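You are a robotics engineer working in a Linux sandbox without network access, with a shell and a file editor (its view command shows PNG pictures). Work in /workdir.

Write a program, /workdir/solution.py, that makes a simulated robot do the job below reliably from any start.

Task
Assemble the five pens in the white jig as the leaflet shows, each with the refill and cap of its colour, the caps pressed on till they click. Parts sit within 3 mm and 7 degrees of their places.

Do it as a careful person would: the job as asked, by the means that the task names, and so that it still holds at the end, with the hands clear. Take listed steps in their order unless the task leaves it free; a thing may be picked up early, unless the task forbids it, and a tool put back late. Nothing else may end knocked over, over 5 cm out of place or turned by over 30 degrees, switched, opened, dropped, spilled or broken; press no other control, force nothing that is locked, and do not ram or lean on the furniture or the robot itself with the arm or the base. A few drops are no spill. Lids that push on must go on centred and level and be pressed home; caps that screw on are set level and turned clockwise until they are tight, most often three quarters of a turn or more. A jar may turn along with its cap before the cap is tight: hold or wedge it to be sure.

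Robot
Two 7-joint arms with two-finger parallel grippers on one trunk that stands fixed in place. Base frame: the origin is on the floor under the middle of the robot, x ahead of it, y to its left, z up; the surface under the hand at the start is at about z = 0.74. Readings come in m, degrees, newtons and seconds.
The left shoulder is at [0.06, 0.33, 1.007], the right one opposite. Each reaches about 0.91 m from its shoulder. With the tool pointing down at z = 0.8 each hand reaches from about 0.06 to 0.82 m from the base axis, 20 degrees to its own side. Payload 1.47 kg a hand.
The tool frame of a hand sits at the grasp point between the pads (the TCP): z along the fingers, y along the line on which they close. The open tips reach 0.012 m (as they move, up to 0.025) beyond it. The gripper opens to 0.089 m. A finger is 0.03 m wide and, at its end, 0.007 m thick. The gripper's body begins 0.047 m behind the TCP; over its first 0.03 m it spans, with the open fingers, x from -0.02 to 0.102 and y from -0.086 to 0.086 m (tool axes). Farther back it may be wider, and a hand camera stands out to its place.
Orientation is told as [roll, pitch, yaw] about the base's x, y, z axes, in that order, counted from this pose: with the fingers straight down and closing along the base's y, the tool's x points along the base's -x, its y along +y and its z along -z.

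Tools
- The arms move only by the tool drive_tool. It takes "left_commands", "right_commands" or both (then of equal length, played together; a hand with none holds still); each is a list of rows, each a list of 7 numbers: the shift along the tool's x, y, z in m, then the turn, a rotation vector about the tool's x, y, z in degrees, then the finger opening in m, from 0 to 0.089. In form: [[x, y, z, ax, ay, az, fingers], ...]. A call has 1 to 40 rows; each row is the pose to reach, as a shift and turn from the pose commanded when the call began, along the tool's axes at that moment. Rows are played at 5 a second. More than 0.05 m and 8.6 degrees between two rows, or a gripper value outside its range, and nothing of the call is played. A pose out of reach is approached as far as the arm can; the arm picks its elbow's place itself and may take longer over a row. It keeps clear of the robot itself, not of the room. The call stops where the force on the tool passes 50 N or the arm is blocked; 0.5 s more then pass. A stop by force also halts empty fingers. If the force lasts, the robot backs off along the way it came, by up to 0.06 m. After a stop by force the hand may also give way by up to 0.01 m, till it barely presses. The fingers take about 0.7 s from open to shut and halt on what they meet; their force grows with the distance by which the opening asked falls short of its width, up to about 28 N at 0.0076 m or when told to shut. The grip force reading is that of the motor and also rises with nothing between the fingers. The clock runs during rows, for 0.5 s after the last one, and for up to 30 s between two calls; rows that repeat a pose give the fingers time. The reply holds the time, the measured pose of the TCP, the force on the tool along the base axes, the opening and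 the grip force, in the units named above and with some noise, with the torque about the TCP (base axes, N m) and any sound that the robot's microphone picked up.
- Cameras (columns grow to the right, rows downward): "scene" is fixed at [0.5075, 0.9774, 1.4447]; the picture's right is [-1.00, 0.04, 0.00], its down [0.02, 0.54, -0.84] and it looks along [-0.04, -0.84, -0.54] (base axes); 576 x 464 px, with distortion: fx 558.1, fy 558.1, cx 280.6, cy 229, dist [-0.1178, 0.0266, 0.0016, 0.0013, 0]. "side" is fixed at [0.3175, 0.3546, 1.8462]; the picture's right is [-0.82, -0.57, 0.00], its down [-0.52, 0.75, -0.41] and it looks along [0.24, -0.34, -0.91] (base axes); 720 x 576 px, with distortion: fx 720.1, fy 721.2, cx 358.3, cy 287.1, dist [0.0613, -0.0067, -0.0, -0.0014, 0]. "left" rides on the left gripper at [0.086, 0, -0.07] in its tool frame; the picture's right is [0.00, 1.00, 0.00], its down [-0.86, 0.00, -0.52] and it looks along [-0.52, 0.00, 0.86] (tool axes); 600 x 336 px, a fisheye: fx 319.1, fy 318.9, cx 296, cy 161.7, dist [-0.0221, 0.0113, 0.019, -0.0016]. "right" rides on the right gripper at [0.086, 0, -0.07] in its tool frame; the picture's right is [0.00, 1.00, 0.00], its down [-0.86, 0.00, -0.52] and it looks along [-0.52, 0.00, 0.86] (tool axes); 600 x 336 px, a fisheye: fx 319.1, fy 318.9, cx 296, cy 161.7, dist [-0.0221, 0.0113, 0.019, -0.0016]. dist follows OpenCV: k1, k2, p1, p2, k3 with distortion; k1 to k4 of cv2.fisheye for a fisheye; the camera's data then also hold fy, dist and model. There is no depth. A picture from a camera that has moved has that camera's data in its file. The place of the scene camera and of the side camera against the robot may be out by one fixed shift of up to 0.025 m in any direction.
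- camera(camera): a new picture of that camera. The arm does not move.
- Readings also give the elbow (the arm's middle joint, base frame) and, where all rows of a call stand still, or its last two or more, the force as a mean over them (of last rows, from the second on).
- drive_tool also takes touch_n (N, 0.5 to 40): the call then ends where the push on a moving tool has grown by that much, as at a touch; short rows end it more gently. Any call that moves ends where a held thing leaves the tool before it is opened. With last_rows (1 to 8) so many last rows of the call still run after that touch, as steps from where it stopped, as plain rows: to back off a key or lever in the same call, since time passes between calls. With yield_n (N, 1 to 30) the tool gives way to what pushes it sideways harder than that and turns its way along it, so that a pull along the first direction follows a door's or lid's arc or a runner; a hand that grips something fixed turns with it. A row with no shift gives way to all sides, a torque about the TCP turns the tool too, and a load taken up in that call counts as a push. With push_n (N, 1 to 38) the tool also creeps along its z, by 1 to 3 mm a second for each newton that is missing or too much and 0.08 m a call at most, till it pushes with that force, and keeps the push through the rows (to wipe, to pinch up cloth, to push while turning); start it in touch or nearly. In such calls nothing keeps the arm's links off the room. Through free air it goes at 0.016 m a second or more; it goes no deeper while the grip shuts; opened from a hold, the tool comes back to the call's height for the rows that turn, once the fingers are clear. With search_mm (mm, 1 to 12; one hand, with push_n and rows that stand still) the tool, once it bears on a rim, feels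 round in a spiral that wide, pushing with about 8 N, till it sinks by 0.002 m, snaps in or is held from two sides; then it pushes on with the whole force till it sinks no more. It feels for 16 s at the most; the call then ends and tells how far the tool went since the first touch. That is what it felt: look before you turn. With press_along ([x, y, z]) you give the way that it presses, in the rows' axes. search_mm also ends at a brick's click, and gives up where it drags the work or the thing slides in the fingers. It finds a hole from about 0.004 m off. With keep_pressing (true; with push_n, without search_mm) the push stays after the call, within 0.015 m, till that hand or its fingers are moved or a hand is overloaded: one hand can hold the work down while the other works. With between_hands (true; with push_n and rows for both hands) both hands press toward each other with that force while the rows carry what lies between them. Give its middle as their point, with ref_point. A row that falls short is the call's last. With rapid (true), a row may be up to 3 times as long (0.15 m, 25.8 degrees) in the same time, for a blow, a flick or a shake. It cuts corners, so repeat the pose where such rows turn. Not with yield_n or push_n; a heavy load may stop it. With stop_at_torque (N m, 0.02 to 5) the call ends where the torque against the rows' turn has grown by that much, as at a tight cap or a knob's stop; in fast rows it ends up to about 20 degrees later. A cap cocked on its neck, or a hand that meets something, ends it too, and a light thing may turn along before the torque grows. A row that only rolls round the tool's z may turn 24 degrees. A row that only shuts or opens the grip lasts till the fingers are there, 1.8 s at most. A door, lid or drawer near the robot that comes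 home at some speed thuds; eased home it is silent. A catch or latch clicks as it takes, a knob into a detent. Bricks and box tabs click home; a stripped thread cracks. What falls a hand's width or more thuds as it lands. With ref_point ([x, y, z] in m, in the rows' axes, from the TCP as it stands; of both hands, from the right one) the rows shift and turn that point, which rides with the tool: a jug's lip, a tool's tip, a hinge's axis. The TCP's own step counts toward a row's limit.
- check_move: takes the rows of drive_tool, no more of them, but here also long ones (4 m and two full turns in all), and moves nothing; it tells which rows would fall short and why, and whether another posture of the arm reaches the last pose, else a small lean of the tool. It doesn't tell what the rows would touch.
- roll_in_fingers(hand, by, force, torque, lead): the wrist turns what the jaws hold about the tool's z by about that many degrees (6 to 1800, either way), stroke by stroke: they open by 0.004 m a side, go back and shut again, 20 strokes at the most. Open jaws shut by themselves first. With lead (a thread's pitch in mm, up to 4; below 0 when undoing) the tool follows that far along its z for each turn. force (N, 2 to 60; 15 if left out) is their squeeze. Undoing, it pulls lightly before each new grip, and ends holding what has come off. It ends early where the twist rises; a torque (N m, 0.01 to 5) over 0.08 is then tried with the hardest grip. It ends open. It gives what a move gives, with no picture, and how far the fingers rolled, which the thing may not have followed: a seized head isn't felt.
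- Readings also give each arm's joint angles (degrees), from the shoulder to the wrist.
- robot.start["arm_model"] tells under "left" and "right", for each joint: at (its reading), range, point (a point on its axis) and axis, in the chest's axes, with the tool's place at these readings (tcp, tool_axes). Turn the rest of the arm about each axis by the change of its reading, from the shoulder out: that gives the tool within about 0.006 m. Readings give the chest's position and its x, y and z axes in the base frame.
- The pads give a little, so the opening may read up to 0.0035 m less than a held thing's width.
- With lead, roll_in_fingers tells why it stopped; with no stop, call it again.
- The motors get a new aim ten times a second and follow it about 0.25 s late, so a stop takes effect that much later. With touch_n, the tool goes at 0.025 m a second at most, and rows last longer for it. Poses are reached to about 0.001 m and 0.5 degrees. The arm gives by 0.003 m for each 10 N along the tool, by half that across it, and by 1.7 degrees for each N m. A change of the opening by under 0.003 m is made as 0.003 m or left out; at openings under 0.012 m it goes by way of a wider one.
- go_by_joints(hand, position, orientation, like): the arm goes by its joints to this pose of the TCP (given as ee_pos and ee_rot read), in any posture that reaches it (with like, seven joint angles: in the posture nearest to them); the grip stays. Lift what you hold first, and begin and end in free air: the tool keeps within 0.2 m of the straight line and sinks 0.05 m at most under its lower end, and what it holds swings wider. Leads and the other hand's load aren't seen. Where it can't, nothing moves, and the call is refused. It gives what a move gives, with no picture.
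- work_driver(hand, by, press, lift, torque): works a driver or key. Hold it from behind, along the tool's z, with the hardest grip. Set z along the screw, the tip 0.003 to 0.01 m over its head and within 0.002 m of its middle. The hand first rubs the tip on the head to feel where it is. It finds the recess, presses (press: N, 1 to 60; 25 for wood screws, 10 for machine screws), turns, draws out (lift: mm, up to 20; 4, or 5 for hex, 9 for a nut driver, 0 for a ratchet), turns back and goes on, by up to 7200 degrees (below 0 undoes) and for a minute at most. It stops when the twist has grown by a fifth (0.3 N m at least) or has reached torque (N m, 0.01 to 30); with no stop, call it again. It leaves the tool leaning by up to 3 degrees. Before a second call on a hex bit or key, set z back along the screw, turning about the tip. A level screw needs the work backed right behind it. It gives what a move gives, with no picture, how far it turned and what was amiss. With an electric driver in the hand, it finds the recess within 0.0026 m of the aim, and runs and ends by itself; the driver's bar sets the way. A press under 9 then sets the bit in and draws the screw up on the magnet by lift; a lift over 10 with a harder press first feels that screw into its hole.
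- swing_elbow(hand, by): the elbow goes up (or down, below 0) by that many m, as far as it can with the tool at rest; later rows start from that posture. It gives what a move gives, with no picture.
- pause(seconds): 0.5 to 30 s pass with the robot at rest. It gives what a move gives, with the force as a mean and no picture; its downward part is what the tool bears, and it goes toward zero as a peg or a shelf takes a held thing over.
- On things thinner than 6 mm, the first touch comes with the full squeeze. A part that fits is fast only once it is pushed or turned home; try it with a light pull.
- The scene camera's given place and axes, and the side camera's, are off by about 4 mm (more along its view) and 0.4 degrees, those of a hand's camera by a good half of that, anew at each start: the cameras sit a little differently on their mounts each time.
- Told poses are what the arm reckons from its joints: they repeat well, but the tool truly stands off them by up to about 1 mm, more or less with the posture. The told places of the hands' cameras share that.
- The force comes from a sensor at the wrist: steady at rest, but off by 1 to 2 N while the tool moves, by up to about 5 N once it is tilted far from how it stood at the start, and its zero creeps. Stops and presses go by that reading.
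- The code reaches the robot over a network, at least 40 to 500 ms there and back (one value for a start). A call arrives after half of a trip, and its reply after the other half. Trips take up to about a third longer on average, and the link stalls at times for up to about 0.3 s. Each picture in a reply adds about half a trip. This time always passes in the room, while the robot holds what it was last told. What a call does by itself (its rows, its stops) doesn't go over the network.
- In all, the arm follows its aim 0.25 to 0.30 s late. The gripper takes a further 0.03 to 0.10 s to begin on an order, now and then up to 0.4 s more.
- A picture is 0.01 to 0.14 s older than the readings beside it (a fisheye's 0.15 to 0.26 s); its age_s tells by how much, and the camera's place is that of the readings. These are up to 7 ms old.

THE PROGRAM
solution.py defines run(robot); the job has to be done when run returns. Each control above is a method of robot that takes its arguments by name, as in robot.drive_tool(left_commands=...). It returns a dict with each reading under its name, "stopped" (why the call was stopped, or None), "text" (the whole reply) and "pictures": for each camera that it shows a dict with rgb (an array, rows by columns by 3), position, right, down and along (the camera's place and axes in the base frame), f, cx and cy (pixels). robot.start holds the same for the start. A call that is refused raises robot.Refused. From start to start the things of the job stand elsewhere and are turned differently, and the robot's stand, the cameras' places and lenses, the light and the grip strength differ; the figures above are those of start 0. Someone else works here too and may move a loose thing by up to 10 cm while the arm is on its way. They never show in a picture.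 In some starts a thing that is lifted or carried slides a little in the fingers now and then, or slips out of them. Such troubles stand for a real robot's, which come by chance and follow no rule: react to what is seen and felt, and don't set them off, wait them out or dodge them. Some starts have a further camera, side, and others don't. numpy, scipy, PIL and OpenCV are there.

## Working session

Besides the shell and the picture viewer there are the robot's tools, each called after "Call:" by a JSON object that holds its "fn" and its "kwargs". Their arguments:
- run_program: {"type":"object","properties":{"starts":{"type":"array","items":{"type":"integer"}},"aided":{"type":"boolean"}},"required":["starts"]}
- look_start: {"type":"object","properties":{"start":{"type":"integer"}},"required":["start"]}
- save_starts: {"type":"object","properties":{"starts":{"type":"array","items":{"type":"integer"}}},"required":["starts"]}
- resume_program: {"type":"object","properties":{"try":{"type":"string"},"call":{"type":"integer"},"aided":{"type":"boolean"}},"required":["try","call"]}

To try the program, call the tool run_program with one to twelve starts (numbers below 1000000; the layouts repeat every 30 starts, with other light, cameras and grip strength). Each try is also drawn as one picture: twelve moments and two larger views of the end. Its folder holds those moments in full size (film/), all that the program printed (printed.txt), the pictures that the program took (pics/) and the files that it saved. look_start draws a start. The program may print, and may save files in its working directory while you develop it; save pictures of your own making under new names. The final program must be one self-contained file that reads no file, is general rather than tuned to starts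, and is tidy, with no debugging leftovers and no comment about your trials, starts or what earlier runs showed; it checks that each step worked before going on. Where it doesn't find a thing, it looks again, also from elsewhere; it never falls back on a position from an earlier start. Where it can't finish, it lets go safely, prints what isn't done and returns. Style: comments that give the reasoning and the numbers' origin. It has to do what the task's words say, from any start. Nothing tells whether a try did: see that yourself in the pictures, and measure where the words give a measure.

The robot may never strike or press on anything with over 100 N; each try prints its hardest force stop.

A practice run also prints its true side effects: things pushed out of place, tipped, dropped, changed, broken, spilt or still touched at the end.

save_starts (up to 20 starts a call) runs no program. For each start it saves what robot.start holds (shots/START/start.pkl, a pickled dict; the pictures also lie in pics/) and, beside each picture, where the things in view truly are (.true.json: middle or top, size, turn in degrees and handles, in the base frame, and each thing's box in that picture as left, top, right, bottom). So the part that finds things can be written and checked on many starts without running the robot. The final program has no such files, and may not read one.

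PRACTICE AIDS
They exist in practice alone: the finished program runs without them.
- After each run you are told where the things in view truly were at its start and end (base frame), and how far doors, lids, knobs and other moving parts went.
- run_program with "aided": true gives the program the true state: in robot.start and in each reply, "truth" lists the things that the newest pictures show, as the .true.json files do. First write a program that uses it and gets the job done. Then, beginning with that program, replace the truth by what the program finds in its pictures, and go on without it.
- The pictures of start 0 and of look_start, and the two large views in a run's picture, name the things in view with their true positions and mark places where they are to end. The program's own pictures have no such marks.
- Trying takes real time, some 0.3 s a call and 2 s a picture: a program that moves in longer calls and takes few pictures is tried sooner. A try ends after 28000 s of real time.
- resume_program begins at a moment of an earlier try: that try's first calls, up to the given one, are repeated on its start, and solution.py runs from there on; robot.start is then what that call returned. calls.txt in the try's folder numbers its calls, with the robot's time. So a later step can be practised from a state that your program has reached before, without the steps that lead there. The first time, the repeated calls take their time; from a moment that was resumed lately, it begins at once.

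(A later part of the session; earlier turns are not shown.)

```bash
cd /workdir && sed -n 1,330p src/h_work.py
```

```text
# ---------------------------------------------------------------- the work
TRIES = 16                          # picks and searches for one part


class Assembly(Planner):
    """The steps of the job."""

    def __init__(self, robot):
        super().__init__(robot)
        self.hold = None            # of the part that a hand has at present

    # ---- picking

    def sight(self, view, part):
        """Measure a part that is about to be gripped."""
        modes = part.swaying(0.5 * MM, 1.5 * MM) if part.state == STORED else part.sliding(1.5 * MM)
        if part.locate([view], modes, self.things()) < SEEN:
            raise Trouble(f"{part} is not where it was")

    def grasp(self, part, plan):
        """Shut the fingers on a part as planned."""
        if plan.hand is None:
            raise Trouble(f"no hand can get at {part}")
        hand, kind = self.use(plan.hand), part.kind
        pose = plan.hold.taking(part, plan.take)
        above = pose.position[2] + max(part.foot[2], part.top[2]) + (15 if part.upright else 30) * MM - lowest(pose)
        hand.travel(pose.at_height(above), opening=kind.width + plan.gap, wary=part.state == LOOSE)
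        view = hand.look()
        if part.state == STORED:
            part.rack.follow([view], self.things(without=part.rack))
        self.sight(view, part)
        # If the rack was moved, a neighbour may stand in the part's place.
        if np.sum(view.lookup(view.likeness(part), part.face(view, self.things())) - 0.25) < 0:
            raise Trouble(f"something else is in the place of {part}")
        pose, aim = plan.hold.taking(part, plan.take), part.at(plan.hold.station)
        hand.go(pose.at_height(above))
        hand.follow([pose], 5 * MM, touch_n=4)
        if hand.position[2] > pose.position[2] + max(2.5 * MM, part.bulge * 2 / 3):     # too high to hold it
            raise Trouble(f"the fingers met something above {part}")
        # Things may have been moved meanwhile, so the fingers shut only on what is seen between them.
        if part.upright:
            self.sight(hand.look(), part)
        if np.linalg.norm(part.at(plan.hold.station) - aim) > 3 * MM:
            raise Trouble(f"{part} has moved")
        hand.grip(0)
        # The pads may be on a thin section alone, and a cap's clip adds 3 mm where one of them meets it.
        least = min(2 * radius for low, high, radius, _ in kind.sections if low <= plan.hold.station <= high)
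        if not least - 1.5 * MM < hand.opening < kind.width + (4.5 if kind is CAP else 2) * MM:
            hand.grip(kind.width + plan.gap)
            raise Trouble(f"the fingers missed {part}")
        flat = [1, 0, 1]            # the pads centre it
        self.hold = Hold(flat * (hand.axes.T @ (part.foot - hand.position)), unit(flat * (hand.axes.T @ part.axis)),
                         plan.hold.station)

    def shove(self, part, stroke):
        """Feel down with the shut fingertips, and draw them along at that height."""
        hand, first, last, on_top = stroke
        self.use(hand).travel(first.at(first.position + HOVER * UP), opening=0, wary=True)
        hand.follow([first.at(first.position - 4 * MM * UP)], 2 * MM, touch_n=3)
        if hand.position[2] > first.position[2] + 5 * MM:
            raise Trouble(f"the fingers met something near {part}")
        if on_top:
            hand.follow([last.at_height(hand.position[2])], 5 * MM, push_n=3, touch_n=20)
        else:                       # just clear of the table, and so gently that a rack stops it
            hand.follow([pose.at_height(hand.position[2] + MM) for pose in (first, last)], 5 * MM, touch_n=3)
        part.vain.append(part.middle)
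        part.foot, part.state, part.misses = hand.position, LOST, part.misses + 1

    def put_down(self, hand):
        """Lay what the hand holds on free table, as flat as may be, with its foot away from the robot."""
        part, hold = hand.held, self.hold
        solids = solids_of(self.things()).values()
        if part.kind in (RING, CAP) and abs(hold.lean) < STEEP:         # these can stand
            pitch, yaw = -hold.lean, 0
        else:
            lying = 90 if hold.lean > -SLANT / 2 else -90
            pitch, yaw = np.clip(lying - hold.lean, -SLANT, SLANT), self.jig.yaw + 90 + lying

        def laying(place):
            pose = Pose(place, pitch, hand.bearing(place) - 180 + wrap(yaw - hand.bearing(place) + 180))
            laid = part.placed(pose.axes @ hold.foot, pose.axes @ hold.axis)    # counted from the TCP
            below = min(min(laid.foot[2], laid.top[2]) - laid.bulge, lowest(pose.at_height(0)))
            return pose.at(level(place - laid.middle, TABLE - below))

        def worth(place):
            """Room all round, up to 0.1 m, less by how much the arm is cramped."""
            cramped = max(FOLDED - hand.stretch(laying(place)), 0)
            return min(0.1, *(solid.distance(place[None])[0] for solid in solids)) - cramped

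        places = itertools.product((OPEN_TABLE, -0.2, -0.13), (0, 0.04, -0.04, 0.08, -0.08))
        place = max((self.jig.at(x, y, TABLE) for x, y in places), key=worth)
        pose = laying(place)
        hand.travel(pose.at(pose.position + HOVER * UP), OVERHEAD)
        hand.follow([pose.at(pose.position - MM * UP)], 3 * MM, touch_n=3)
        hand.grip(part.kind.width + GAP)
        part.foot, part.state = place, LOST

    # ---- setting

    def sight_held(self, hand, view, doubt):
        """Measure how the part lies in the fingers now.

        One camera cannot tell every motion from every other. But a part slides
        downward, by its weight, and a bump turns it about where it is gripped.
        """
        part, hold = hand.held, self.hold
        part.foot, part.axis = hand.position + hand.axes @ hold.foot, hand.axes @ hold.axis
        side, length = hand.axes[:, 1], part.kind.length
        ahead = np.cross(side, part.axis)
        swing = np.radians(4 if doubt else 1) * ahead
        aside = (0.8 if doubt else 0.4) * MM * side
        modes = [(6 * MM * UP, 6 * MM * UP), (-hold.station * swing, (length - hold.station) * swing),
                 (0.5 * MM * ahead, 0.5 * MM * ahead), (aside, aside), (0.005 * length * side, 0 * UP)]
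        if part.locate([view], modes, ()) < SEEN:
            raise Trouble(f"{part} is not seen in the fingers")
        self.hold = hold._replace(foot=hand.axes.T @ (part.foot - hand.position), axis=hand.axes.T @ part.axis)

    def way_in(self, part, hole):
        """The way of the part's foot, from above what it has to pass down to where it is let go."""
        kind = part.kind
        if kind is BARREL:
            return [level(hole, JIG_TOP + 10 * MM), level(hole, kind.freed)]
        neck = self.in_pen(BARREL, part.pen).top
        if kind is REFILL:
            return [neck + 10 * MM * UP, level(neck, kind.freed)]
        # Ring and cap first catch the leaning refill's top, then draw it to the barrel's axis.
        catch = level(0.8 * self.in_pen(REFILL, part.pen).top + 0.2 * neck, REFILL_TOP)
        return [catch + 10 * MM * UP, catch - 6 * MM * UP, neck + 8 * MM * UP, level(neck, kind.freed)]

    def lower(self, hand, yaw, stray):
        """Carry the held part to its pen and lower it into its place. Returns the hole's middle."""
        part = hand.held
        kind, hole = part.kind, self.jig.hole(part.pen)
        # The way leads in front of the jig, not over the pens.
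        start, end = ((point - self.jig.middle) @ turn(self.jig.yaw)[:, 1] for point in (hand.position, hole))
        via = [self.hold.carrying(self.jig.at(-0.1, y, self.skyline()), yaw)
               for y in (np.clip(start, -0.12, 0.12), end)]
        hover = self.hold.carrying(level(hole, kind.entry + HOVER), yaw)
        hand.travel(hover, via[0].position[2], via)
        for attempt in range(7):
            view = hand.look()
            self.sight_held(hand, view, stray or attempt > 0)
            hole, _ = self.sight_pen(view, part.pen, [part])
            # After two misses the aim itself is in doubt, so the tries go round it.
            aside = turn(100 * attempt)[:, 0] * (0.4 * attempt * MM if attempt > 1 else 0)
            poses = [self.hold.carrying(foot + aside, yaw) for foot in self.way_in(part, hole)]
            hand.go(poses[0])
            hand.follow(poses[1:], 3 * MM, touch_n=4)
            if (hand.position + hand.axes @ self.hold.foot)[2] < kind.caught:
                return hole
            hand.rise(poses[0].position[2], 10 * MM)
            hand.go(self.hold.carrying(level(hole, kind.entry + HOVER), yaw))
        raise Trouble(f"{part} does not go into its place")

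    def press(self, hand, pose, limit):
        """Push down in steps of about 2 N till the click or this force; then take the load off.

        Each step also takes back how far the arm has given way to the side.
        """
        def step(down):
            hand.drive([hand.row(pose.at_height(hand.position[2] - down))] * 2)

        zero, start, clicks = hand.load, hand.position[2], self.link.clicks
        for _ in range(25):
            step(2 * MM)
            if self.link.clicks > clicks or hand.load - zero > limit or start - hand.position[2] > 8 * MM:
                break
        for _ in range(6):
            if hand.load - zero < 2:
                break
            step(-min(0.6 * (hand.load - zero), 6) * MM)

    def set_held(self, hand, yaw, stray):
        """Put the held part in its place, press a cap on if the hold is firm enough, and let go."""
        part, clicks = hand.held, self.link.clicks
        kind = part.kind
        hole = self.lower(hand, yaw, stray)
        upright = self.hold.carrying(hole, yaw)
        if kind is CAP and self.hold.lean < STEEP and self.link.clicks == clicks:
            self.press(hand, upright, 30)
        if kind in (RING, CAP):     # these leave the pen as they were led
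            hand.follow([upright.at_height(hand.position[2])])
        hand.grip(kind.width + GAP)
        part.foot, part.axis, part.state = level(hole, kind.seated), UP, LOST
        hand.rise(max(part.top[2], kind.entry, hand.position[2] - FINGERTIP) + 15 * MM + FINGERTIP)
        self.confirm(hand, part)

    def confirm(self, hand, part):
        """Look whether the part and those below it sit in their places."""
        view_point = level(self.seat(part), max(part.top[2], part.kind.entry) + 15 * MM)
        if abs(hand.pose.pitch) > STEEP or np.linalg.norm(hand.position - view_point) > 2 * FINGERTIP:
            hand.travel(self.over(hand, view_point), opening=part.kind.width + GAP)
        part.state, part.clip = SET, self.jig.yaw
        view = hand.look()
        if not (self.sight_lean([view], part) if part.kind is CAP else self.sight_pen(view, part.pen)[1]):
            raise Trouble(f"{part} is not seen in its place")

    def push(self, part, limit):
        """Press on the top of a standing part with the shut fingertips."""
        hand, clicks = self.nearest(part.top), self.link.clicks
        pose = self.over(hand, part.top)
        hand.travel(pose.at(pose.position + 12 * MM * UP), opening=0)
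        hand.follow([pose.at(pose.position - 4 * MM * UP)], 2 * MM, touch_n=3)
        if self.link.clicks == clicks:
            self.press(hand, pose, limit)
        hand.rise(pose.position[2] + 15 * MM, 10 * MM)

    def twist(self, cap):
        """Take a finished pen by its cap, stand it upright and turn its clip the right way."""
        plan = self.plan(cap)
        self.grasp(cap, plan)
        foot, hand = level(cap.at(PIVOT - cap.foot[2]), cap.foot[2]), plan.hand
        try:
            hand.follow([self.hold.carrying(foot, yaw) for yaw in np.linspace(plan.take, plan.put, 5)], touch_n=20)
        finally:
            hand.grip(CAP.width + GAP)
        cap.foot, cap.axis, cap.clip = foot, UP, cap.clip + hand.yaw - plan.take

    # ---- one part, and all of them

    def advance(self, part):
        """Do what brings the part nearer to its seat from where it is."""
        kind, seat = part.kind, self.seat(part)
        if part.state == LOOSE and part.upright and np.linalg.norm((part.top - seat)[:2]) < 10 * MM:
            if abs(part.foot[2] - kind.seated) < 3.5 * MM:              # it fell into its place
                return self.confirm(self.nearest(seat), part)
            if kind is REFILL and part.foot[2] < kind.caught and part.misses < 3:       # it hangs in the barrel
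                self.push(part, 4)
                part.state = LOST
                return None
        stray, plan = part.state == LOOSE, self.plan(part)
        # A cost of 60 means laying it down anew, with a pad within 2 mm of something. That gets two turns in three.
        if stray and plan.cost > (120 if part.misses % 3 else 60):
            # Where one way has not freed the part, the other gets its turn.
            for way in (self.pushing, self.rolling)[::1 if part.misses % 2 else -1]:
                stroke = way(part)
                if stroke:
                    return self.shove(part, stroke)
        self.grasp(part, plan)
        plan.hand.held, part.state = part, HELD
        return self.put_down(plan.hand) if plan.put is None else self.set_held(plan.hand, plan.put, stray)

    def let_go(self):
        """Put down what a hand still holds."""
        for hand in self.hands:
            if hand.held:
                try:
                    self.put_down(hand)
                except Trouble as trouble:
                    print(f"Letting go: {trouble}.")
                    hand.grip(hand.opening + GAP)

    def install(self, part):
        """Bring a part to its seat from wherever it is or falls. Returns whether that worked."""
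        clicks, part.misses = self.link.clicks, 0
        for _ in range(TRIES):
            try:
                if part.state == LOST and not self.seek(part):
                    print(f"Searched everywhere for {part}.")
                    return False
                self.advance(part)
                if part.state == SET and part.kind is CAP and self.link.clicks == clicks:
                    self.push(part, 28)
                    if self.link.clicks == clicks:
                        raise Trouble(f"{part} did not click")
                if part.state == SET:
                    return True
            except Trouble as trouble:
                print(f"Trying again: {trouble}.")
                part.vain += [part.middle] * (part.state == LOOSE)
                self.let_go()
                part.state, part.misses = LOST, part.misses + 1
        return False

    def true_up(self, cap):
        """A pen can spin and lean in its hole. Bring its cap well within the allowed 7 degrees and 3 mm."""
        for share in np.linspace(0.5, 0.8, TRIES):      # the rest is left for the error of measurement
            try:
                self.sight_cap(cap)
                aside = np.linalg.norm((cap.middle - self.seat(cap))[:2])
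                if abs(wrap(cap.clip - self.jig.yaw)) < 7 * share and aside < 3 * MM * share:
                    return True
                self.twist(cap)
            except Trouble as trouble:
                print(f"Trying again: {trouble}.")
                cap.misses += 1
        return False

    def work(self):
        """Do the job, kind by kind as the leaflet shows. Returns what is not done."""
        for hand in self.hands:
            hand.park()
        for hand in self.racks:
            self.survey(hand)
        for _ in range(2):          # a part that was hidden or hemmed in may be free once the racks are empty
            undone = {}
            for part in sorted(self.parts, key=lambda part: KINDS.index(part.kind)):
                if part.state != SET and part.pen not in undone and not self.install(part):
                    undone[part.pen] = f"{part} is not in its place"
        for pen in range(PENS):
            if pen not in undone and not self.true_up(self.in_pen(CAP, pen)):
                undone[pen] = f"pen {pen + 1} does not stand true"
        return list(undone.values())


def run(robot):
    job = Assembly(robot)
    try:
        undone = job.work()
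    except Trouble as trouble:
        undone = [str(trouble)]
    for hand in job.hands:
        try:
            hand.park()
        except Trouble as trouble:
            undone.append(f"the {hand.name} hand is not parked, as {trouble}")
    print("Not done: " + "; ".join(undone) + "." if undone else "All five pens are assembled.")
```

```bash
cd /workdir && cat src/a_head.py src/b_vision.py
```

```text
"""Assemble five pens in the white jig: barrels, refills, centre rings, caps.

Everything is found with the two hand cameras. Each camera is first calibrated
on the jig; after that the known shapes of the kit are fitted to the edges in
its pictures. A part is taken from its rack, looked at in the fingers, lowered
into its place by touch and looked at again. One that slips out of the fingers
is searched for and picked up where it lies. Lengths are in m and angles in
degrees, in the base frame unless said otherwise.
"""
import copy
import functools
import itertools
from collections import namedtuple

import cv2
import numpy as np
from scipy.optimize import least_squares, linear_sum_assignment
from scipy.spatial.transform import Rotation

MM = 0.001
AHEAD, LEFT, UP = np.eye(3)

# ---------------------------------------------------------------- the kit
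# Sizes are those of the kit, measured by triangulation and by touch.
TABLE = 0.740
PENS = 5
PITCH = 40 * MM                     # between neighbours, in the jig and in both racks
JIG_TOP = TABLE + 50 * MM
NECK_TOP = TABLE + 92 * MM          # of a barrel in the jig
REFILL_TOP = TABLE + 122 * MM       # of a refill in its barrel
PIVOT = TABLE + 22 * MM             # a pen rocks in its hole about this height, by up to 2 degrees
HOLE_RADIUS, DOT_RADIUS = 7.5 * MM, 6 * MM
DOT_OFFSET = 23.5 * MM              # from each hole to its colour dot
RACK_SIZE = (210 * MM, 100 * MM)

# A part is a stack of cylinders. Places on it count from its foot, which is its lower end in the pen.
Section = namedtuple("Section", "low high radius paint")
Kind = namedtuple("Kind", [
    "name", "length", "width", "sections",
    "stored", "side",               # in the rack: the height of the foot, the row's place across the rack
    "seated",                       # the height of the foot in the finished pen
    "entry",                        # the height of what it has to pass first on its way down
    "freed", "caught",              # the foot is lowered to the first height; from the second on it is safely in
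    "tips",                         # where the fingertips end when it is taken standing
    "station",                      # where they touch the table when it is taken lying
])


def sections(*rows):
    return tuple(Section(low * MM, high * MM, radius * MM, paint) for low, high, radius, paint in rows)


# The barrel drops its last few mm by itself, which leaves it free of side load.
BARREL = Kind("barrel", 86 * MM, 14 * MM,
              sections((18, 70, 6.8, "own"), (70, 85.7, 5.1, "brass"), (0, 18, 3, "chrome")),
              stored=TABLE + 6 * MM, side=26 * MM, seated=TABLE + 6 * MM, entry=JIG_TOP,
              freed=TABLE + 12 * MM, caught=TABLE + 30 * MM, tips=48 * MM, station=64 * MM)
# The barrel's bore narrows 28 mm below the neck. A refill that is pushed there
# may wedge, while a free one slides by; so it is let go above that step.
REFILL = Kind("refill", 98 * MM, 5.5 * MM, sections((11, 96.5, 2.7, "own"), (0, 11, 1.2, "chrome")),
              stored=TABLE + 6 * MM, side=-26 * MM, seated=TABLE + 24 * MM, entry=NECK_TOP,
              freed=NECK_TOP - 22 * MM, caught=NECK_TOP - 12 * MM, tips=72 * MM, station=55 * MM)
RING = Kind("ring", 8 * MM, 17 * MM, sections((0.5, 8, 8.2, "brass")),
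            stored=TABLE + 24 * MM, side=26 * MM, seated=TABLE + 76 * MM, entry=REFILL_TOP,
            freed=TABLE + 74 * MM, caught=TABLE + 82 * MM, tips=-6.5 * MM, station=4 * MM)
CAP = Kind("cap", 61 * MM, 14 * MM, sections((0, 54, 6.8, "own"), (54, 61, 5.5, "chrome")),
           stored=TABLE + 14 * MM, side=-26 * MM, seated=TABLE + 84 * MM, entry=REFILL_TOP,
           freed=TABLE + 82 * MM, caught=TABLE + 89 * MM, tips=22 * MM, station=24 * MM)
KINDS = (BARREL, REFILL, RING, CAP)     # in the leaflet's order

# A tint is the direction in RGB along which a surface stands out from grey surroundings.
DARK = -np.ones(3) / 3
BRASS = np.array([0.606, 0.170, -0.776])


class Trouble(Exception):
    """A step did not work out."""


# ---------------------------------------------------------------- geometry
def unit(vector):
    return vector / np.linalg.norm(vector, axis=-1, keepdims=True)


def level(point, height):
    return np.array([point[0], point[1], height])


def heading(vector):
    return np.degrees(np.arctan2(vector[1], vector[0]))


def wrap(angle):
    return (angle + 180) % 360 - 180


def turn(yaw):
    """The rotation about the vertical by this angle."""
    cos, sin = np.cos(np.radians(yaw)), np.sin(np.radians(yaw))
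    return np.array([[cos, -sin, 0.0], [sin, cos, 0.0], [0.0, 0.0, 1.0]])


def across(axis):
    """Two directions at right angles to an axis, or to each of several."""
    first = unit(np.cross(axis, [0.01, 0.003, 1]))
    return first, np.cross(axis, first)


def tool_axes(roll, pitch, yaw):
    """The tool's axes, as columns, for an orientation as the robot tells it."""
    return Rotation.from_euler("xyz", [roll, pitch, yaw], degrees=True).as_matrix() @ np.diag([-1.0, 1, -1])


class Pose(namedtuple("Pose", "position pitch yaw")):
    """A pose of the tool in which the fingers close on a level line. The yaw counts whole turns too."""

    @property
    def axes(self):
        return tool_axes(0, self.pitch, self.yaw)

    def at(self, position):
        return self._replace(position=position)

    def at_height(self, height):
        return self.at(level(self.position, height))


def crossing(start, change, low, high):
    """From which share to which share of its way a ray lies between two bounds."""
    return np.sort([(low - start) / (change + 1e-12), (high - start) / (change + 1e-12)], axis=0)


SHORT_OF = 0.995                    # sight lines end just short of a point, so that its own surface spares it


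class Cylinder(namedtuple("Cylinder", "foot axis low high radius")):
    def distance(self, points):
        along = (points - self.foot) @ self.axis
        aside = np.linalg.norm(points - self.foot - along[:, None] * self.axis, axis=1)
        return np.max([aside - self.radius, self.low - along, along - self.high], axis=0)

    def hides(self, eye, points):
        ray = points - eye
        start, rise = (eye - self.foot) @ self.axis, ray @ self.axis
        first, last = np.clip(crossing(start, rise, self.low, self.high), 0, SHORT_OF)
        origin, flat = eye - self.foot - start * self.axis, ray - rise[:, None] * self.axis
        nearest = np.clip(-(flat @ origin) / ((flat ** 2).sum(axis=1) + 1e-12), first, last)
        return (first < last) & (np.linalg.norm(origin + nearest[:, None] * flat, axis=1) < self.radius + 0.5 * MM)


class Block(namedtuple("Block", "middle yaw size")):
    """An upright box, given by the middle of its top."""

    def distance(self, points):
        local = (points - self.middle) @ turn(self.yaw)
        return np.maximum((np.abs(local[:, :2]) - np.array(self.size) / 2).max(axis=1), local[:, 2])

    def hides(self, eye, points):
        half = np.array(self.size) / 2
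        first, last = crossing((eye - self.middle) @ turn(self.yaw), (points - eye) @ turn(self.yaw),
                               np.append(-half, -1), np.append(half, 0))
        return np.maximum(first.max(axis=1), 0) < np.minimum(last.min(axis=1), SHORT_OF)


def solids_of(things):
    return {key: solid for thing in things for key, solid in thing.solids().items()}


# ---------------------------------------------------------------- pictures and edges
FINGERTIP = 24.8 * MM               # beyond the TCP, at the small openings used here
PAD = 15 * MM                       # half the width of a finger
WIDE = 0.089                        # the full opening
SEEN = 0.45                         # a thing is there if this share of its outline is found

# A finger as boxes in the tool frame, in mm: half width in x, y from the pad's face, z.
FINGER_BOXES = ((15.5, (0, 8), (-15, 25.5)), (11, (0, 15), (-20, 17.5)),
                (17, (1, 22), (-50, -13)), (15, (10, 55), (-70, -28)))

# An outline is a line of points on the edge of a convex thing whose middle is `inside`.
Outline = namedtuple("Outline", "view points inside tint solid")


def ramp(value, none, full):
    return np.clip((value - none) / (full - none), 0, 1)


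def chroma(colour):
    """A colour without its brightness; near 0 for black and grey."""
    grey = colour.mean(axis=-1, keepdims=True)
    return (colour - grey) / (grey + 25)


class View:
    """A picture of a hand's fisheye camera, with the hand's pose at that time."""

    def __init__(self, picture, hand):
        self.raw = cv2.GaussianBlur(picture["rgb"].astype(np.float32), (0, 0), 0.8)
        self.gain = hand.gain
        self.position, self.axes, self.opening = hand.position, hand.axes, hand.opening
        self.focal = np.array([picture["f"], picture.get("fy", picture["f"])])
        self.centre = np.array([picture["cx"], picture["cy"]])
        self.dist = np.asarray(picture["dist"], float)
        left, _, right = np.linalg.svd([picture["right"], picture["down"], picture["along"]])
        self.told = picture["position"] + hand.offset, left @ right
        self.place(hand.mount)
        self.free = self.finger_mask()

    def place(self, mount):
        """Correct the told camera pose by a shift and a rotation vector in its own axes."""
        eye, frame = self.told
        self.eye = eye + mount[:3] @ frame
        self.frame = Rotation.from_rotvec(mount[3:], degrees=True).as_matrix().T @ frame

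    def mounted(self, mount):
        other = copy.copy(self)
        other.place(mount)
        return other

    def project(self, points):
        local = (points - self.eye) @ self.frame.T
        radius = np.hypot(local[..., 0], local[..., 1]) + 1e-12
        angle = np.arctan2(radius, local[..., 2])
        square, k = np.minimum(angle, 1.3) ** 2, self.dist
        angle = angle * (1 + square * (k[0] + square * (k[1] + square * (k[2] + square * k[3]))))
        return local[..., :2] * (angle / radius)[..., None] * self.focal + self.centre

    def finger_mask(self):
        """1 where the picture shows neither the fingers nor its own border."""
        mask = np.zeros(self.raw.shape[:2], np.uint8)
        mask[2:-2, 2:-2] = 1
        for side, (half, across, along) in itertools.product((-1, 1), FINGER_BOXES):
            corners = np.array(list(itertools.product((-half, half), across, along))) * MM
            corners[:, 1] = side * (corners[:, 1] + self.opening / 2)
            corners[:, 2] -= 12 * MM * (self.opening / WIDE) ** 3      # open fingers draw back
            pixels = self.project(self.position + corners @ self.axes.T)
            cv2.fillConvexPoly(mask, cv2.convexHull(np.round(pixels).astype(np.int32)), 0)
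        return mask

    @staticmethod
    def lookup(image, pixels, method=cv2.INTER_LINEAR):
        count = pixels.size // 2    # OpenCV wants them as a picture of moderate width
        grid = np.zeros((count // 256 + 1, 256, 2), np.float32)
        grid.reshape(-1, 2)[:count] = pixels.reshape(-1, 2)
        values = cv2.remap(image, grid, None, method).reshape(-1, *image.shape[2:])
        return values[:count].reshape(pixels.shape[:-1] + image.shape[2:])

    def colours(self, pixels):
        return self.lookup(self.raw, pixels) * self.gain

    def shows(self, pixels):
        return self.lookup(self.free, pixels, cv2.INTER_NEAREST) > 0

    def sees(self, points, things):
        """Which points lie in the picture with none of the things in front."""
        seen = self.shows(self.project(points))
        for solid in solids_of(things).values():
            seen[seen] = ~solid.hides(self.eye, points[seen])
        return seen

    def likeness(self, part):
        """For each pixel, from 0 to 1, how much it looks like the coloured section of this part."""
        colours, tint = self.raw * self.gain, part.tint
        grey, colour = colours.mean(axis=2), chroma(colours)

        def bridged(image, share):
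            """Without the dark lines that are narrower than this share of the part, as it would look on the table."""
            size = int(share * part.kind.width * self.focal[0] / (self.eye[2] - TABLE)) | 1
            return cv2.morphologyEx(image, cv2.MORPH_CLOSE, np.ones((size, size)))

        if tint is DARK:            # black is half as bright as whatever it lies on, but for a stripe of gloss
            like = ramp(grey / (bridged(grey, 2.5) + 1), 0.6, 0.45) * ramp(np.linalg.norm(colour, axis=2), 0.3, 0.2)
            like = bridged(like, 0.35)
        else:
            # Grey stays under a strength of 0.04; green falls to 0.1 in the shade or seen at a glance.
            # The nearest hues, brass and orange, lie 18 degrees apart. Blur ends at half the strength nearby.
            strength = colour @ tint
            hue = np.degrees(np.arctan2(np.linalg.norm(np.cross(colour, tint), axis=2) - 0.02, strength))
            nearby = cv2.dilate(np.maximum(strength, 0.05), np.ones((5, 5)))
            like = ramp(strength, 0.05, 0.11) * ramp(hue, 13, 7) * ramp(strength / nearby, 0.25, 0.45)
        return np.float32(like * self.free)

    def plan(self, height, middle, half, step):
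        """The picture as a map of a level plane: its points, colours and where they are seen."""
        ticks = np.arange(-half, half, step)
        x, y = np.meshgrid(middle[0] + ticks, middle[1] + ticks, indexing="ij")
        points = np.stack([x, y, np.full_like(x, height)], -1)
        pixels = self.project(points)
        return points, self.colours(pixels), self.shows(pixels)


class Edges:
    """The points of some outlines that no thing hides, with their outward normals in the pictures."""

    def __init__(self, outlines, things=()):
        self.views = list({id(line.view): line.view for line in outlines}.values())
        counts = [len(line.points) for line in outlines]
        groups = np.repeat([self.views.index(line.view) for line in outlines], counts)
        points = np.vstack([line.points for line in outlines])
        normals, self.keep = [], []
        for line in outlines:
            pixels = line.view.project(line.points)
            along = np.gradient(pixels, axis=0)
            normal = along[:, ::-1] * [1, -1] / (np.linalg.norm(along, axis=1)[:, None] + 1e-9)
            normal *= np.sign(np.mean(np.sum(normal * (pixels - line.view.project(line.inside)), axis=1)))
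            normals.append(normal)
            self.keep.extend(line.view.shows(pixels + 2.5 * normal) & line.view.shows(pixels - 2.5 * normal))
        self.keep = np.array(self.keep)
        for key, solid in solids_of(things).items():
            foreign = np.repeat([line.solid != key for line in outlines], counts)
            for index, view in enumerate(self.views):
                rows = foreign & self.keep & (groups == index)
                self.keep[rows] = ~solid.hides(view.eye, points[rows])
        self.groups, self.normals = groups[self.keep], np.vstack(normals)[self.keep]
        self.tints = np.repeat([line.tint for line in outlines], counts, axis=0)[self.keep]
        self.pixels = self.locate(outlines)

    def locate(self, outlines):
        return np.vstack([line.view.project(line.points) for line in outlines])[self.keep]

    def fall(self, pixels):
        """How much each point's tint falls off across the outline, at places (points, tries, 2)."""
        result = np.zeros(pixels.shape[:2])
        for index, view in enumerate(self.views):
            rows = self.groups == index
            if rows.any():
                inner, outer = (pixels[rows] + side * 1.25 * self.normals[rows, None] for side in (-1, 1))
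                change = np.einsum("ntc,nc->nt", view.colours(inner) - view.colours(outer), self.tints[rows])
                result[rows] = change * (view.shows(inner) & view.shows(outer))
        return result

    def measure(self, reach):
        """The way to the strongest edge along each normal, in pixels, and its weight."""
        steps = np.arange(-reach - 1, reach + 1.01, 0.25)
        fall = self.fall(self.pixels[:, None] + steps[:, None] * self.normals[:, None])
        best = fall.argmax(axis=1)
        strength = fall.max(axis=1)
        peak = np.maximum(fall - 0.7 * strength[:, None], 1e-9) * (np.abs(steps - steps[best, None]) <= 2)
        offset = peak @ steps / peak.sum(axis=1)
        # Grain makes falls of up to about 4 grey levels; 15 is a clear edge.
        return offset, ramp(strength, 4, 15) * (np.abs(steps[best]) <= reach)

    def support(self):
        """The share of the points that have an edge within 1.2 pixels."""
        if len(self.pixels) < 8:
            return 0.0
        offset, weight = self.measure(2.0)
        return float(np.mean(np.minimum(2 * weight, 1) * (np.abs(offset) < 1.2)))


def fit(trace, spread, search=True):
    """Find the values, about 0 +- spread, at which a model lies on the pictures' edges.

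    A random search that narrows down on the sum of the edges' strengths finds
    the right edges; robust least squares on their distances then refines it.
    trace(values) gives the model's outlines and the things that may hide them.
    Returns the values and the share of the outlines that was found.
    """
    spread = np.asarray(spread, float)
    random = np.random.default_rng(0)

    def linearise(at):
        edges = Edges(*trace(at * spread))
        slopes = [(edges.locate(trace((at + 0.01 * step) * spread)[0]) - edges.pixels) / 0.01
                  for step in np.eye(len(at))]
        return edges, np.stack(slopes, axis=-1)

    at = np.zeros(len(spread))
    for width in (1.0, 0.4, 0.15) if search else ():
        edges, slopes = linearise(at)
        if len(edges.pixels) < 8:
            return at * spread, 0.0
        tries = np.vstack([0 * at, width * random.normal(size=(1500, len(at)))])
        fall = edges.fall(edges.pixels[:, None] + np.einsum("npk,tk->ntp", slopes, tries))
        score = np.tanh(fall / 15).mean(axis=0) - 0.01 * ((at + tries) ** 2).sum(axis=1)
        at = at + tries[score.argmax()]
    for reach in (3.0, 2.0, 2.0):
        edges, slopes = linearise(at)
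        if len(edges.pixels) < 8:
            return at * spread, 0.0
        offset, weight = edges.measure(reach)
        across = np.einsum("np,npk->nk", edges.normals, slopes)
        step = np.zeros(len(at))
        for _ in range(6):
            trust = weight / (1 + ((offset - across @ step) / (0.3 * reach)) ** 2)
            step = np.linalg.solve((across.T * trust) @ across + np.eye(len(at)), (across.T * trust) @ offset - at)
        at = at + step
    return at * spread, Edges(*trace(at * spread)).support()


def sweep(points, response, inside, outside, yaws, count):
    """The best few (x, y, yaw) for a pattern of spots on a map: high response inside, low outside."""
    step = points[1, 0, 0] - points[0, 0, 0]
    half = int(np.linalg.norm(np.vstack([inside, outside]), axis=1).max() / step) + 1
    scores = []
    for yaw in yaws:
        kernel = np.zeros((2 * half + 1, 2 * half + 1), np.float32)
        for spots, weight in ((inside, 1 / len(inside)), (outside, -1 / len(outside))):
            cells = np.round(spots @ turn(yaw)[:2, :2].T / step).astype(int) + half
            np.add.at(kernel, tuple(cells.T), weight)
        scores.append(cv2.filter2D(response.astype(np.float32), -1, kernel, borderType=cv2.BORDER_CONSTANT))
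    best, turns = np.max(scores, axis=0), np.argmax(scores, axis=0)
    for _ in range(count):
        cell = np.unravel_index(best.argmax(), best.shape)
        yield points[cell][0], points[cell][1], yaws[turns[cell]]
        best[np.linalg.norm(points - points[cell], axis=-1) < 0.03] = -np.inf
```

```bash
cd /workdir && cat src/c_things.py src/d_stray.py
```

```text
# ---------------------------------------------------------------- the things
STORED, HELD, LOST, LOOSE, SET = "stored", "held", "lost", "loose", "set"
UPRIGHT = np.cos(np.radians(12))    # twice the most that a part can lean in a hole
ANY_SLOT = (0, -1, 1)               # a rack that is taken to stand one slot off still fits with four parts in five


class Part:
    """A barrel, refill, ring or cap, on an axis that points from its foot to its top."""

    def __init__(self, kind, rack, slot):
        self.kind, self.rack, self.slot = kind, rack, slot
        self.state = STORED
        self.foot, self.axis = np.zeros(3), UP
        self.tint = BRASS if kind is RING else None     # the others' colours have to be read
        self.pen = slot             # the jig's hole that it belongs to; the rings are all alike
        self.clip = None            # the heading of a cap's clip, once it is on its pen
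        self.misses, self.vain = 0, []      # tries that failed, and where it seemed to lie then

    def __str__(self):
        return f"the {self.kind.name} of pen {self.pen + 1}"

    def at(self, length):
        return self.foot + np.multiply.outer(length, self.axis)

    @property
    def top(self):
        return self.at(self.kind.length)

    @property
    def middle(self):
        return self.at(self.kind.length / 2)

    @property
    def upright(self):
        return self.axis[2] > UPRIGHT

    @property
    def bulge(self):
        """How far the part reaches above and below its axis."""
        return self.kind.width / 2 * np.linalg.norm(self.axis[:2])

    def placed(self, foot, axis=UP):
        """A copy at another place."""
        other = copy.copy(self)
        other.foot, other.axis = foot, axis
        return other

    def solids(self):
        return {(self.kind.name, self.slot, index): Cylinder(self.foot, self.axis, *section[:3])
                for index, section in enumerate(self.kind.sections)}

    def facing(self, view):
        """Across the axis: the direction to the camera, the one aside of it, and the distance."""
        sight = view.eye - self.foot
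        sight = sight - (sight @ self.axis) * self.axis
        return unit(sight), np.cross(self.axis, unit(sight)), np.linalg.norm(sight)

    def outlines(self, view):
        """The two sides and the end arcs of each matt section; chrome only mirrors its surroundings."""
        near, side, distance = self.facing(view)
        eye = (view.eye - self.foot) @ self.axis
        arc = np.linspace(-0.9, 0.9, 14)
        lines = []
        for index, (low, high, radius, paint) in enumerate(self.kind.sections):
            tint = {"own": self.tint, "brass": BRASS, "chrome": None}[paint]
            if tint is None:
                continue

            def rim(lengths, angles):
                return self.at(lengths) + radius * (np.outer(np.cos(angles), near) + np.outer(np.sin(angles), side))

            # In the shade between the fingers the colour fades, and only a dark shape is left.
            shade = tint + 0.25 * DARK
            edge = np.arccos(min(radius / distance, 0.95))
            lengths = np.linspace(low + MM, high - MM, max(int((high - low) / (2 * MM)), 6))
            pieces = [(rim(lengths, sign * edge), shade) for sign in (-1, 1)]
            for end, beyond in ((low, eye < low), (high, eye > high)):
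                joined = [other for other in self.kind.sections if other.paint != paint and end in other[:2]]
                if self.kind is REFILL and not joined:      # it ends in a ball
                    out = unit(np.cross(self.top - view.eye, side))
                    out *= np.sign(out @ self.axis)
                    ball = np.outer(np.cos(arc * 1.5), out) + np.outer(np.sin(arc * 1.5), side)
                    pieces.append((self.at(end) + radius * ball, shade))
                elif joined and paint == "brass" and self.tint is not None:     # against the barrel's colour
                    pieces.append((rim(end, arc * edge), unit(BRASS - self.tint)))
                elif beyond and not joined:                 # the end face shows, so its far side is the edge
                    pieces.append((rim(end, np.pi + arc * (np.pi - edge)), shade))
                else:
                    pieces.append((rim(end, arc * edge), shade))
            key = (self.kind.name, self.slot, index)
            lines += [Outline(view, points, self.at((low + high) / 2), way, key) for points, way in pieces]
        return lines

    def locate(self, views, modes, things, least=SEEN):
        """Fit the part to some pictures and return the share of its outline that shows.

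        modes are the ways in which it may be off: pairs of likely shifts of its foot and its top.
        It keeps its place if less than the least share shows.
        """
        modes = np.array(modes)

        def bent(values):
            foot_shift, top_shift = np.tensordot(values, modes, 1)
            return self.placed(self.foot + foot_shift, unit(self.top + top_shift - self.foot - foot_shift))

        def trace(values):
            other = bent(values)
            return [line for view in views for line in other.outlines(view)], [*things, other]

        values, support = fit(trace, np.ones(len(modes)))
        if support > least:
            found = bent(values)
            self.foot, self.axis = found.foot, found.axis
        return support

    def swaying(self, foot, top, along=0.0):
        """The modes of a part whose ends may be off to the side, and that may be off along its axis."""
        modes = [pair for way in across(self.axis) for pair in ((foot * way, 0 * way), (0 * way, top * way))]
        return modes + [(along * self.axis, along * self.axis)] * (along > 0)

    def sliding(self, spread):
        """The modes of a part that may be off on a level surface: shifted, and turned if it lies."""
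        swing = spread * across(self.axis)[0]
        return shifting(spread) + [(-swing, swing)] * (not self.upright)

    def face(self, view, things):
        """The visible pixels along the coloured side that faces the camera."""
        low, high, radius, _ = self.kind.sections[0]
        points = self.at(np.linspace(low + 3 * MM, high - 3 * MM, 40)) + radius * self.facing(view)[0]
        return view.project(points[view.sees(points, [thing for thing in things if thing is not self])])

    def find_clip(self, view):
        """The heading of a standing cap's clip if it faces the camera within 25 degrees, else None.

        It shows as a grey stripe, 17 degrees wide and 9 mm from the axis, on the cap's colour.
        """
        angles = heading(view.eye - self.foot) + np.arange(-45, 46)
        points = self.at(np.linspace(26, 46, 20) * MM)[:, None] + [9 * MM * turn(angle)[:, 0] for angle in angles]
        white = view.colours(view.project(points)).min(axis=2).mean(axis=0)
        stripe = white[15:-15] - np.maximum(white[:-30], white[30:])
        # A bare cap is darkest in its middle, so any stripe well above the grain is the clip.
        if stripe.max() < 8:
            return None
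        return np.average(angles[15:-15], weights=np.maximum(stripe - stripe.max() / 2, 0))


def shifting(spread):
    """The modes of a part that may be so much aside as a whole."""
    return [(spread * way, spread * way) for way in (AHEAD, LEFT)]


def dark_spot(view, middle, radius):
    angles = np.linspace(0, 2 * np.pi, 24, endpoint=False)
    circle = np.stack([np.cos(angles), np.sin(angles), 0 * angles], axis=1)
    return Outline(view, middle + radius * circle, middle, DARK, None)


class Jig:
    """The white block: five holes in a row along its own y, each with a colour dot in front."""

    def __init__(self, x, y, yaw):
        self.middle, self.yaw = np.array([x, y, JIG_TOP]), yaw

    def at(self, x, y, height=JIG_TOP):
        return level(self.middle + turn(self.yaw) @ [x, y, 0], height)

    def hole(self, pen):
        return self.at(0, (2 - pen) * PITCH)

    def dot(self, pen):
        return self.at(-DOT_OFFSET, (2 - pen) * PITCH)

    def spots(self):
        return np.array([place(pen) for place in (self.hole, self.dot) for pen in range(PENS)])

    def moved(self, x, y, yaw):
        return Jig(self.middle[0] + x, self.middle[1] + y, self.yaw + yaw)

    def solids(self):
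        return {"jig": Block(self.at(-6 * MM, 0), self.yaw, (60 * MM, 210 * MM)),
                "tabs": Block(self.at(-6 * MM, 0, TABLE + 5 * MM), self.yaw, (24 * MM, 254 * MM))}

    def behind(self, points):
        """How far these lie behind the row of holes."""
        return (points - self.middle) @ turn(self.yaw)[:, 0]

    def find_leaflet(self, view):
        """How far behind the holes the leaflet begins: there its shadow gives way to white paper."""
        points, colours, seen = view.plan(TABLE, self.at(0.17, 0), 0.1, 2 * MM)
        grey = cv2.blur(colours.mean(axis=2), (3, 1))
        edge = (grey[3:] > 1.12 * grey[:-3]) & seen[3:] & seen[:-3]
        return np.sort([*self.behind(points[:-3][edge]), *[0.25] * 20])[19]     # 20 cells are more than grain

    def outlines(self, view, filled=()):
        return ([dark_spot(view, self.dot(pen), DOT_RADIUS) for pen in range(PENS)]
                + [dark_spot(view, self.hole(pen), HOLE_RADIUS) for pen in range(PENS) if pen not in filled])

    @staticmethod
    def find(view):
        """Look for the pattern of ten dark spots anywhere on the table."""
        points, colours, seen = view.plan(JIG_TOP, (0.6, 0.0), 0.4, 2 * MM)
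        grey = cv2.GaussianBlur(colours.min(axis=2), (0, 0), 1.0)
        ground = cv2.morphologyEx(grey, cv2.MORPH_CLOSE, cv2.getStructuringElement(cv2.MORPH_ELLIPSE, (11, 11)))
        spotted = np.minimum(1 - grey / (ground + 1), 0.3) * seen
        spots = Jig(0, 0, 0).spots()[:, :2]
        for guess in sweep(points, spotted, spots, spots + [0, PITCH / 2], np.arange(-30, 31, 3), 3):
            jig = Jig(*guess)
            values, support = fit(lambda values: (jig.moved(*values).outlines(view), ()), [2 * MM, 2 * MM, 2])
            jig = jig.moved(*values)
            # With a spot out of sight, the pattern could sit one hole off.
            ends = [Edges(jig.outlines(view)[pen::PENS]).support() for pen in (0, PENS - 1)]
            if min(support, *ends) > SEEN and view.shows(view.project(jig.spots())).all():
                return jig
        return None


class Rack:
    """A dark block with two rows of five parts, in holes or on pegs. Its own x runs along the rows."""

    def __init__(self, kinds, top):
        self.kinds, self.name = kinds, f"the rack of the {kinds[0].name}s"
        self.middle, self.yaw, self.found = np.array([0.0, 0.0, top]), 0.0, False
        self.parts = [Part(kind, self, slot) for kind in kinds for slot in range(PENS)]

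    @property
    def stored(self):
        return [part for part in self.parts if part.state == STORED]

    @property
    def pose(self):
        return np.array([*self.middle[:2], self.yaw])

    def home(self, part):
        """Where the foot of this part stands in the rack."""
        return level(self.middle + turn(self.yaw) @ [(part.slot - 2) * PITCH, part.kind.side, 0], part.kind.stored)

    def put(self, x, y, yaw):
        self.middle, self.yaw, self.found = np.array([x, y, self.middle[2]]), yaw, True
        for part in self.stored:
            part.foot, part.axis = self.home(part), UP
        return self

    def placed(self, x, y, yaw):
        """A copy at another place."""
        other = copy.copy(self)
        other.parts = [copy.copy(part) for part in self.parts]
        return other.put(x, y, yaw)

    def solids(self):
        pegs = {(self.name, part.kind.name, part.slot): Cylinder(level(self.home(part), self.middle[2]), UP,
                                                                 0, 18 * MM, 4.5 * MM)
                for part in self.parts if part.kind in (RING, CAP)}
        return {self.name: Block(self.middle, self.yaw, RACK_SIZE), **pegs}

    def outlines(self, view):
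        """The block's silhouette: its lower edge on the sides that face the camera, else its upper edge."""
        lines = []
        for quarter in range(4):
            out, along, _ = turn(self.yaw + 90 * quarter).T
            depth, width = RACK_SIZE[quarter % 2], RACK_SIZE[1 - quarter % 2]
            points = self.middle + out * depth / 2 + np.outer(np.linspace(-0.45, 0.45, 30), along * width)
            if (view.eye - self.middle) @ out > depth / 2:
                points[:, 2] = TABLE
            lines.append(Outline(view, points, self.middle, DARK, self.name))
        for part in self.parts:
            if part.state == STORED and part.kind is REFILL:                # it leans, so only its lower half counts
                lines += [side._replace(points=side.points[:len(side.points) // 2]) for side in part.outlines(view)[:2]]
            elif part.state == STORED:
                lines += part.outlines(view)
            elif part.state == SET and part.kind in (BARREL, REFILL):       # these leave a hole
                lines.append(dark_spot(view, level(self.home(part), self.middle[2]), part.kind.width / 2 + 0.6 * MM))
        return lines

    def match(self, views, guess, spread, things, slots=(0,)):
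        """The pose near a guess, or so many slots from it, that fits best, and the share of the outlines found."""
        def near(start):
            def trace(values):
                other = self.placed(*(start + values))
                return [line for view in views for line in other.outlines(view)], [*things, other, *other.stored]

            values, support = fit(trace, [spread, spread, 0.5 * spread / MM])
            return start + values, support

        return max((near(guess + slot * PITCH * turn(guess[2])[:, 0]) for slot in slots), key=lambda pair: pair[1])

    def follow(self, views, things, slots=(0,)):
        """Check that the rack still stands where it was, and refine its place."""
        pose, support = self.match(views, self.pose, 2 * MM, things, slots)
        if support > SEEN:
            self.put(*pose)
        return support > SEEN

    def find(self, view, things):
        """Look for a dark rectangle of the rack's size with its parts on it, anywhere in the picture."""
        points, colours, seen = view.plan((self.middle[2] + TABLE) / 2, view.position, 0.45, 4 * MM)
        grey = colours.mean(axis=2)
        table = np.percentile(grey[seen], 70)
        dark = np.clip((0.7 - grey / table) / 0.15, -1, 1) * seen       # the racks are half as bright
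        grid = np.mgrid[-0.14:0.141:0.008, -0.084:0.085:0.008].reshape(2, -1).T
        beyond = (np.abs(grid) - np.array(RACK_SIZE) / 2).max(axis=1)

        def vacant(pose):
            return all(solid.distance(level(pose, TABLE)[None]) > 0 for solid in solids_of(things).values())

        best, share = None, SEEN
        # Shadows and other dark things mislead this sweep, so many of its guesses are tried.
        guesses = sweep(points, dark, grid[beyond < 0], grid[beyond > 4 * MM], np.arange(-75, 76, 5), 12)
        for guess in filter(vacant, guesses):
            pose, _ = self.match([view], np.array(guess), 8 * MM, things)
            pose, support = self.match([view], pose, 2 * MM, things, ANY_SLOT)
            # Any straight edge fits the block. It is the brass that tells, so most of it must be in the picture.
            tops = np.array([self.placed(*pose).home(part) + part.kind.length * UP for part in self.parts[:PENS]])
            if support > share and view.shows(view.project(tops)).mean() > 0.5 and vacant(pose):
                best, share = pose, support
            if share > 0.7:
                break
        if best is not None:
            self.put(*best)
        return best is not None


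# ---------------------------------------------------------------- a part that has fallen
VOXEL = 2.5 * MM                    # under half the refill's width
ROLL = 0.17                         # a search covers this much to each side


def colour_cloud(views, likes, things, around):
    """A grid of cells over the table, high where the views agree that the sought colour is there."""
    corner = level(around - ROLL, TABLE + VOXEL / 2)
    shape = (int(2 * ROLL / VOXEL),) * 2 + (int(0.17 / VOXEL),)
    cells = corner + VOXEL * np.indices(shape, np.float32).reshape(3, -1).T
    votes = np.array([view.lookup(like, view.project(cells)) for view, like in zip(views, likes)])
    index = np.flatnonzero((votes > 0.5).sum(axis=0) >= 2)
    for solid in solids_of(things).values():
        index = index[solid.distance(cells[index]) > MM]
    seen = np.array([view.sees(cells[index], things) for view in views])
    pro, contra = (votes[:, index] * seen).sum(axis=0), ((1 - votes[:, index]) * seen).sum(axis=0)
    cloud = np.zeros(len(cells))
    # One view alone tells no depth, and a free view of bare table outweighs two in favour.
    cloud[index] = ramp(pro - 2 * contra, 1, 3)
    return corner, cloud.reshape(shape)


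def cloud_guesses(part, corner, cloud, count):
    """The best few copies of the part that lie with their coloured section in the cloud."""
    low, high, radius, _ = part.kind.sections[0]
    along = np.linspace(low - high, high - low, 40) / 2
    angles = 2.4 * np.arange(40)    # a spiral under the surface; the ring is hollow
    ring = radius - 1.5 * MM if part.kind is RING else radius / 2
    random = np.random.default_rng(0)

    def best(middles, axes):
        first, second = across(axes)
        points = middles[:, None] + np.stack([along, ring * np.cos(angles), ring * np.sin(angles)], axis=1) @ \
            np.stack([axes, first, second], axis=1)
        cells = np.round((points - corner) / VOXEL).astype(int)
        inside = ((cells >= 0) & (cells < cloud.shape)).all(axis=-1)
        score = (cloud[tuple(np.moveaxis(cells * inside[..., None], -1, 0))] * inside).sum(axis=1)
        # Views from above leave the cloud too tall; the part is at its bottom.
        row = (score * (1 - 4 * (middles[:, 2] - TABLE))).argmax()
        return middles[row], axes[row]

    for _ in range(count):
        cells = np.argwhere(cloud > 0)
        if len(cells) < 8:
            return
        starts = corner + VOXEL * random.choice(cells, 30000)
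        middle, axis = best(starts + random.normal(size=starts.shape) * 2 * MM, unit(random.normal(size=starts.shape)))
        for width in (1.0, 0.4, 0.2):
            shifts, swings = width * random.normal(size=(2, 3000, 3))
            middle, axis = best(middle + 4 * MM * shifts, unit(axis + 0.15 * swings))
        guess = part.placed(middle - (low + high) / 2 * axis, axis)
        yield guess
        used = Cylinder(guess.foot, axis, low, high, radius).distance(corner + VOXEL * cells) < 2 * VOXEL
        cloud[tuple(cells[used].T)] = 0


def right_way_round(part, views, things):
    """From 0 to 1, how much the part's foot looks like one: a cap's dark bore, or a refill's chrome point."""
    votes = []
    for view in views:
        near, side, _ = part.facing(view)
        if part.kind is CAP:
            spots = np.linspace(-2.5, 2.5, 3) * MM
            points = part.foot + np.outer(spots, near)[:, None] + np.outer(spots, side)
        else:
            points = part.at(np.linspace(3, 9, 8) * MM)[:, None] + np.outer(np.linspace(-4, 4, 17) * MM, side)
        if not view.sees(points.reshape(-1, 3), things).all():
            continue
        colours = view.colours(view.project(points))
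        if part.kind is REFILL:     # a line 4 mm wide stands out by over 0.15, a soft shadow by 0.05
            grey = np.median(colours.mean(axis=2), axis=0)
            votes.append(ramp(np.abs(2 * grey[4:-4] - grey[:-8] - grey[8:]).max() / (grey.mean() + 25), 0.05, 0.25))
        elif unit(part.foot - view.eye) @ part.axis > 0.15:     # the bore has under 30 grey levels, chrome over 60
            votes.append(ramp(np.median(colours.min(axis=2)), 60, 30))
    return np.mean(votes) if votes else 0.4


def dimness(part, views, things):
    """The part's brightness as a share of the ground's beside it: on its worse side, in the best view."""
    shares = [1.0]
    for view in views:
        sides = [Edges([side], things) for side in part.outlines(view)[:2]]
        if all(len(side.pixels) >= 8 for side in sides):
            inner, outer = ([np.median(view.colours(side.pixels + reach * side.normals).mean(axis=1))
                             for side in sides] for reach in (-2, 3))
            shares.append(np.divide(inner, outer).max())
    return min(shares)


def reversed_part(part):
    """The part end for end, with its coloured section in the same place."""
    low, high = part.kind.sections[0][:2]
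    return part.placed(part.at(low + high), -part.axis)


def rested(part, things):
    """The ways in which a part like this one stands or lies level on the block or table beneath it."""
    kind, middle = part.kind, part.middle
    ground = max([TABLE] + [solid.middle[2] for solid in solids_of(things).values() if isinstance(solid, Block)
                            and solid.middle[2] < middle[2] and solid.distance(level(middle, TABLE)[None]) < 0])
    axis = unit(level(part.axis, 0))
    standing = part.placed(level(middle, ground))
    lying = part.placed(level(middle, ground + kind.width / 2) - kind.length / 2 * axis, axis)
    return [standing, lying] if kind in (RING, CAP) else [standing if part.axis[2] > 0.7 else lying]


def find_strays(part, views, things, around, likely, least):
    """Copies of the part where these views show it with at least this merit, the best first.

    likely are copies at places that may hide most of it.
    """
    likes = [view.likeness(part) for view in views]

    def fitted(guess, modes, handicap=0.0):
        """Fit a guess coarsely, then finely. Its merit is the shares of its outline and of its colour that show."""
        guess.locate(views, modes, things, least=0)
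        support = guess.locate(views, 0.4 * np.array(modes), things, least=0)
        faces = [view.lookup(like, guess.face(view, things)) for view, like in zip(views, likes)]
        well_seen = sum(len(face) >= 8 for face in faces) >= 2
        # On its worse side black has under 0.6 of the ground's brightness, a shadow along a wall over 0.7.
        if part.tint is DARK and not guess.upright and dimness(guess, views, things) > 0.62:
            handicap += 0.3
        return support * np.concatenate(faces).mean() - handicap if well_seen else 0.0, guess

    def best_way(guess):
        """Views from above tell height least well; so resting level is the first thought."""
        ways = [fitted(flat, flat.sliding(2.5 * MM) + [(5 * MM * flat.axis,) * 2] * (not flat.upright))
                for flat in rested(guess, things)]
        return max(*ways, fitted(guess, guess.swaying(3 * MM, 3 * MM, 5 * MM), 0.1), key=lambda way: way[0])

    known = solids_of(thing for thing in things if isinstance(thing, Part) and thing.kind is not REFILL).values()
    found = [fitted(guess, guess.swaying(MM, 2 * MM, MM)) for guess in likely]
    for guess in cloud_guesses(part, *colour_cloud(views, likes, things, around), 4):
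        if part.kind is RING:       # its ends are alike
            merit, stray = best_way(guess if guess.axis[2] > 0 else reversed_part(guess))
        else:
            ways = [best_way(way) for way in (reversed_part(guess), guess)]
            weight = 0 if part.kind is BARREL else 0.4      # its brass neck tells its ends apart
            merit, stray = max(ways, key=lambda way: way[0] + weight * right_way_round(way[1], views, things))
        if all(solid.distance(stray.middle[None]) > 0 for solid in known):  # else the fit has slid onto another part
            found.append((merit, stray))
            if merit > 0.8:
                break
    return [stray for merit, stray in sorted(found, key=lambda way: -way[0]) if merit > least]
```

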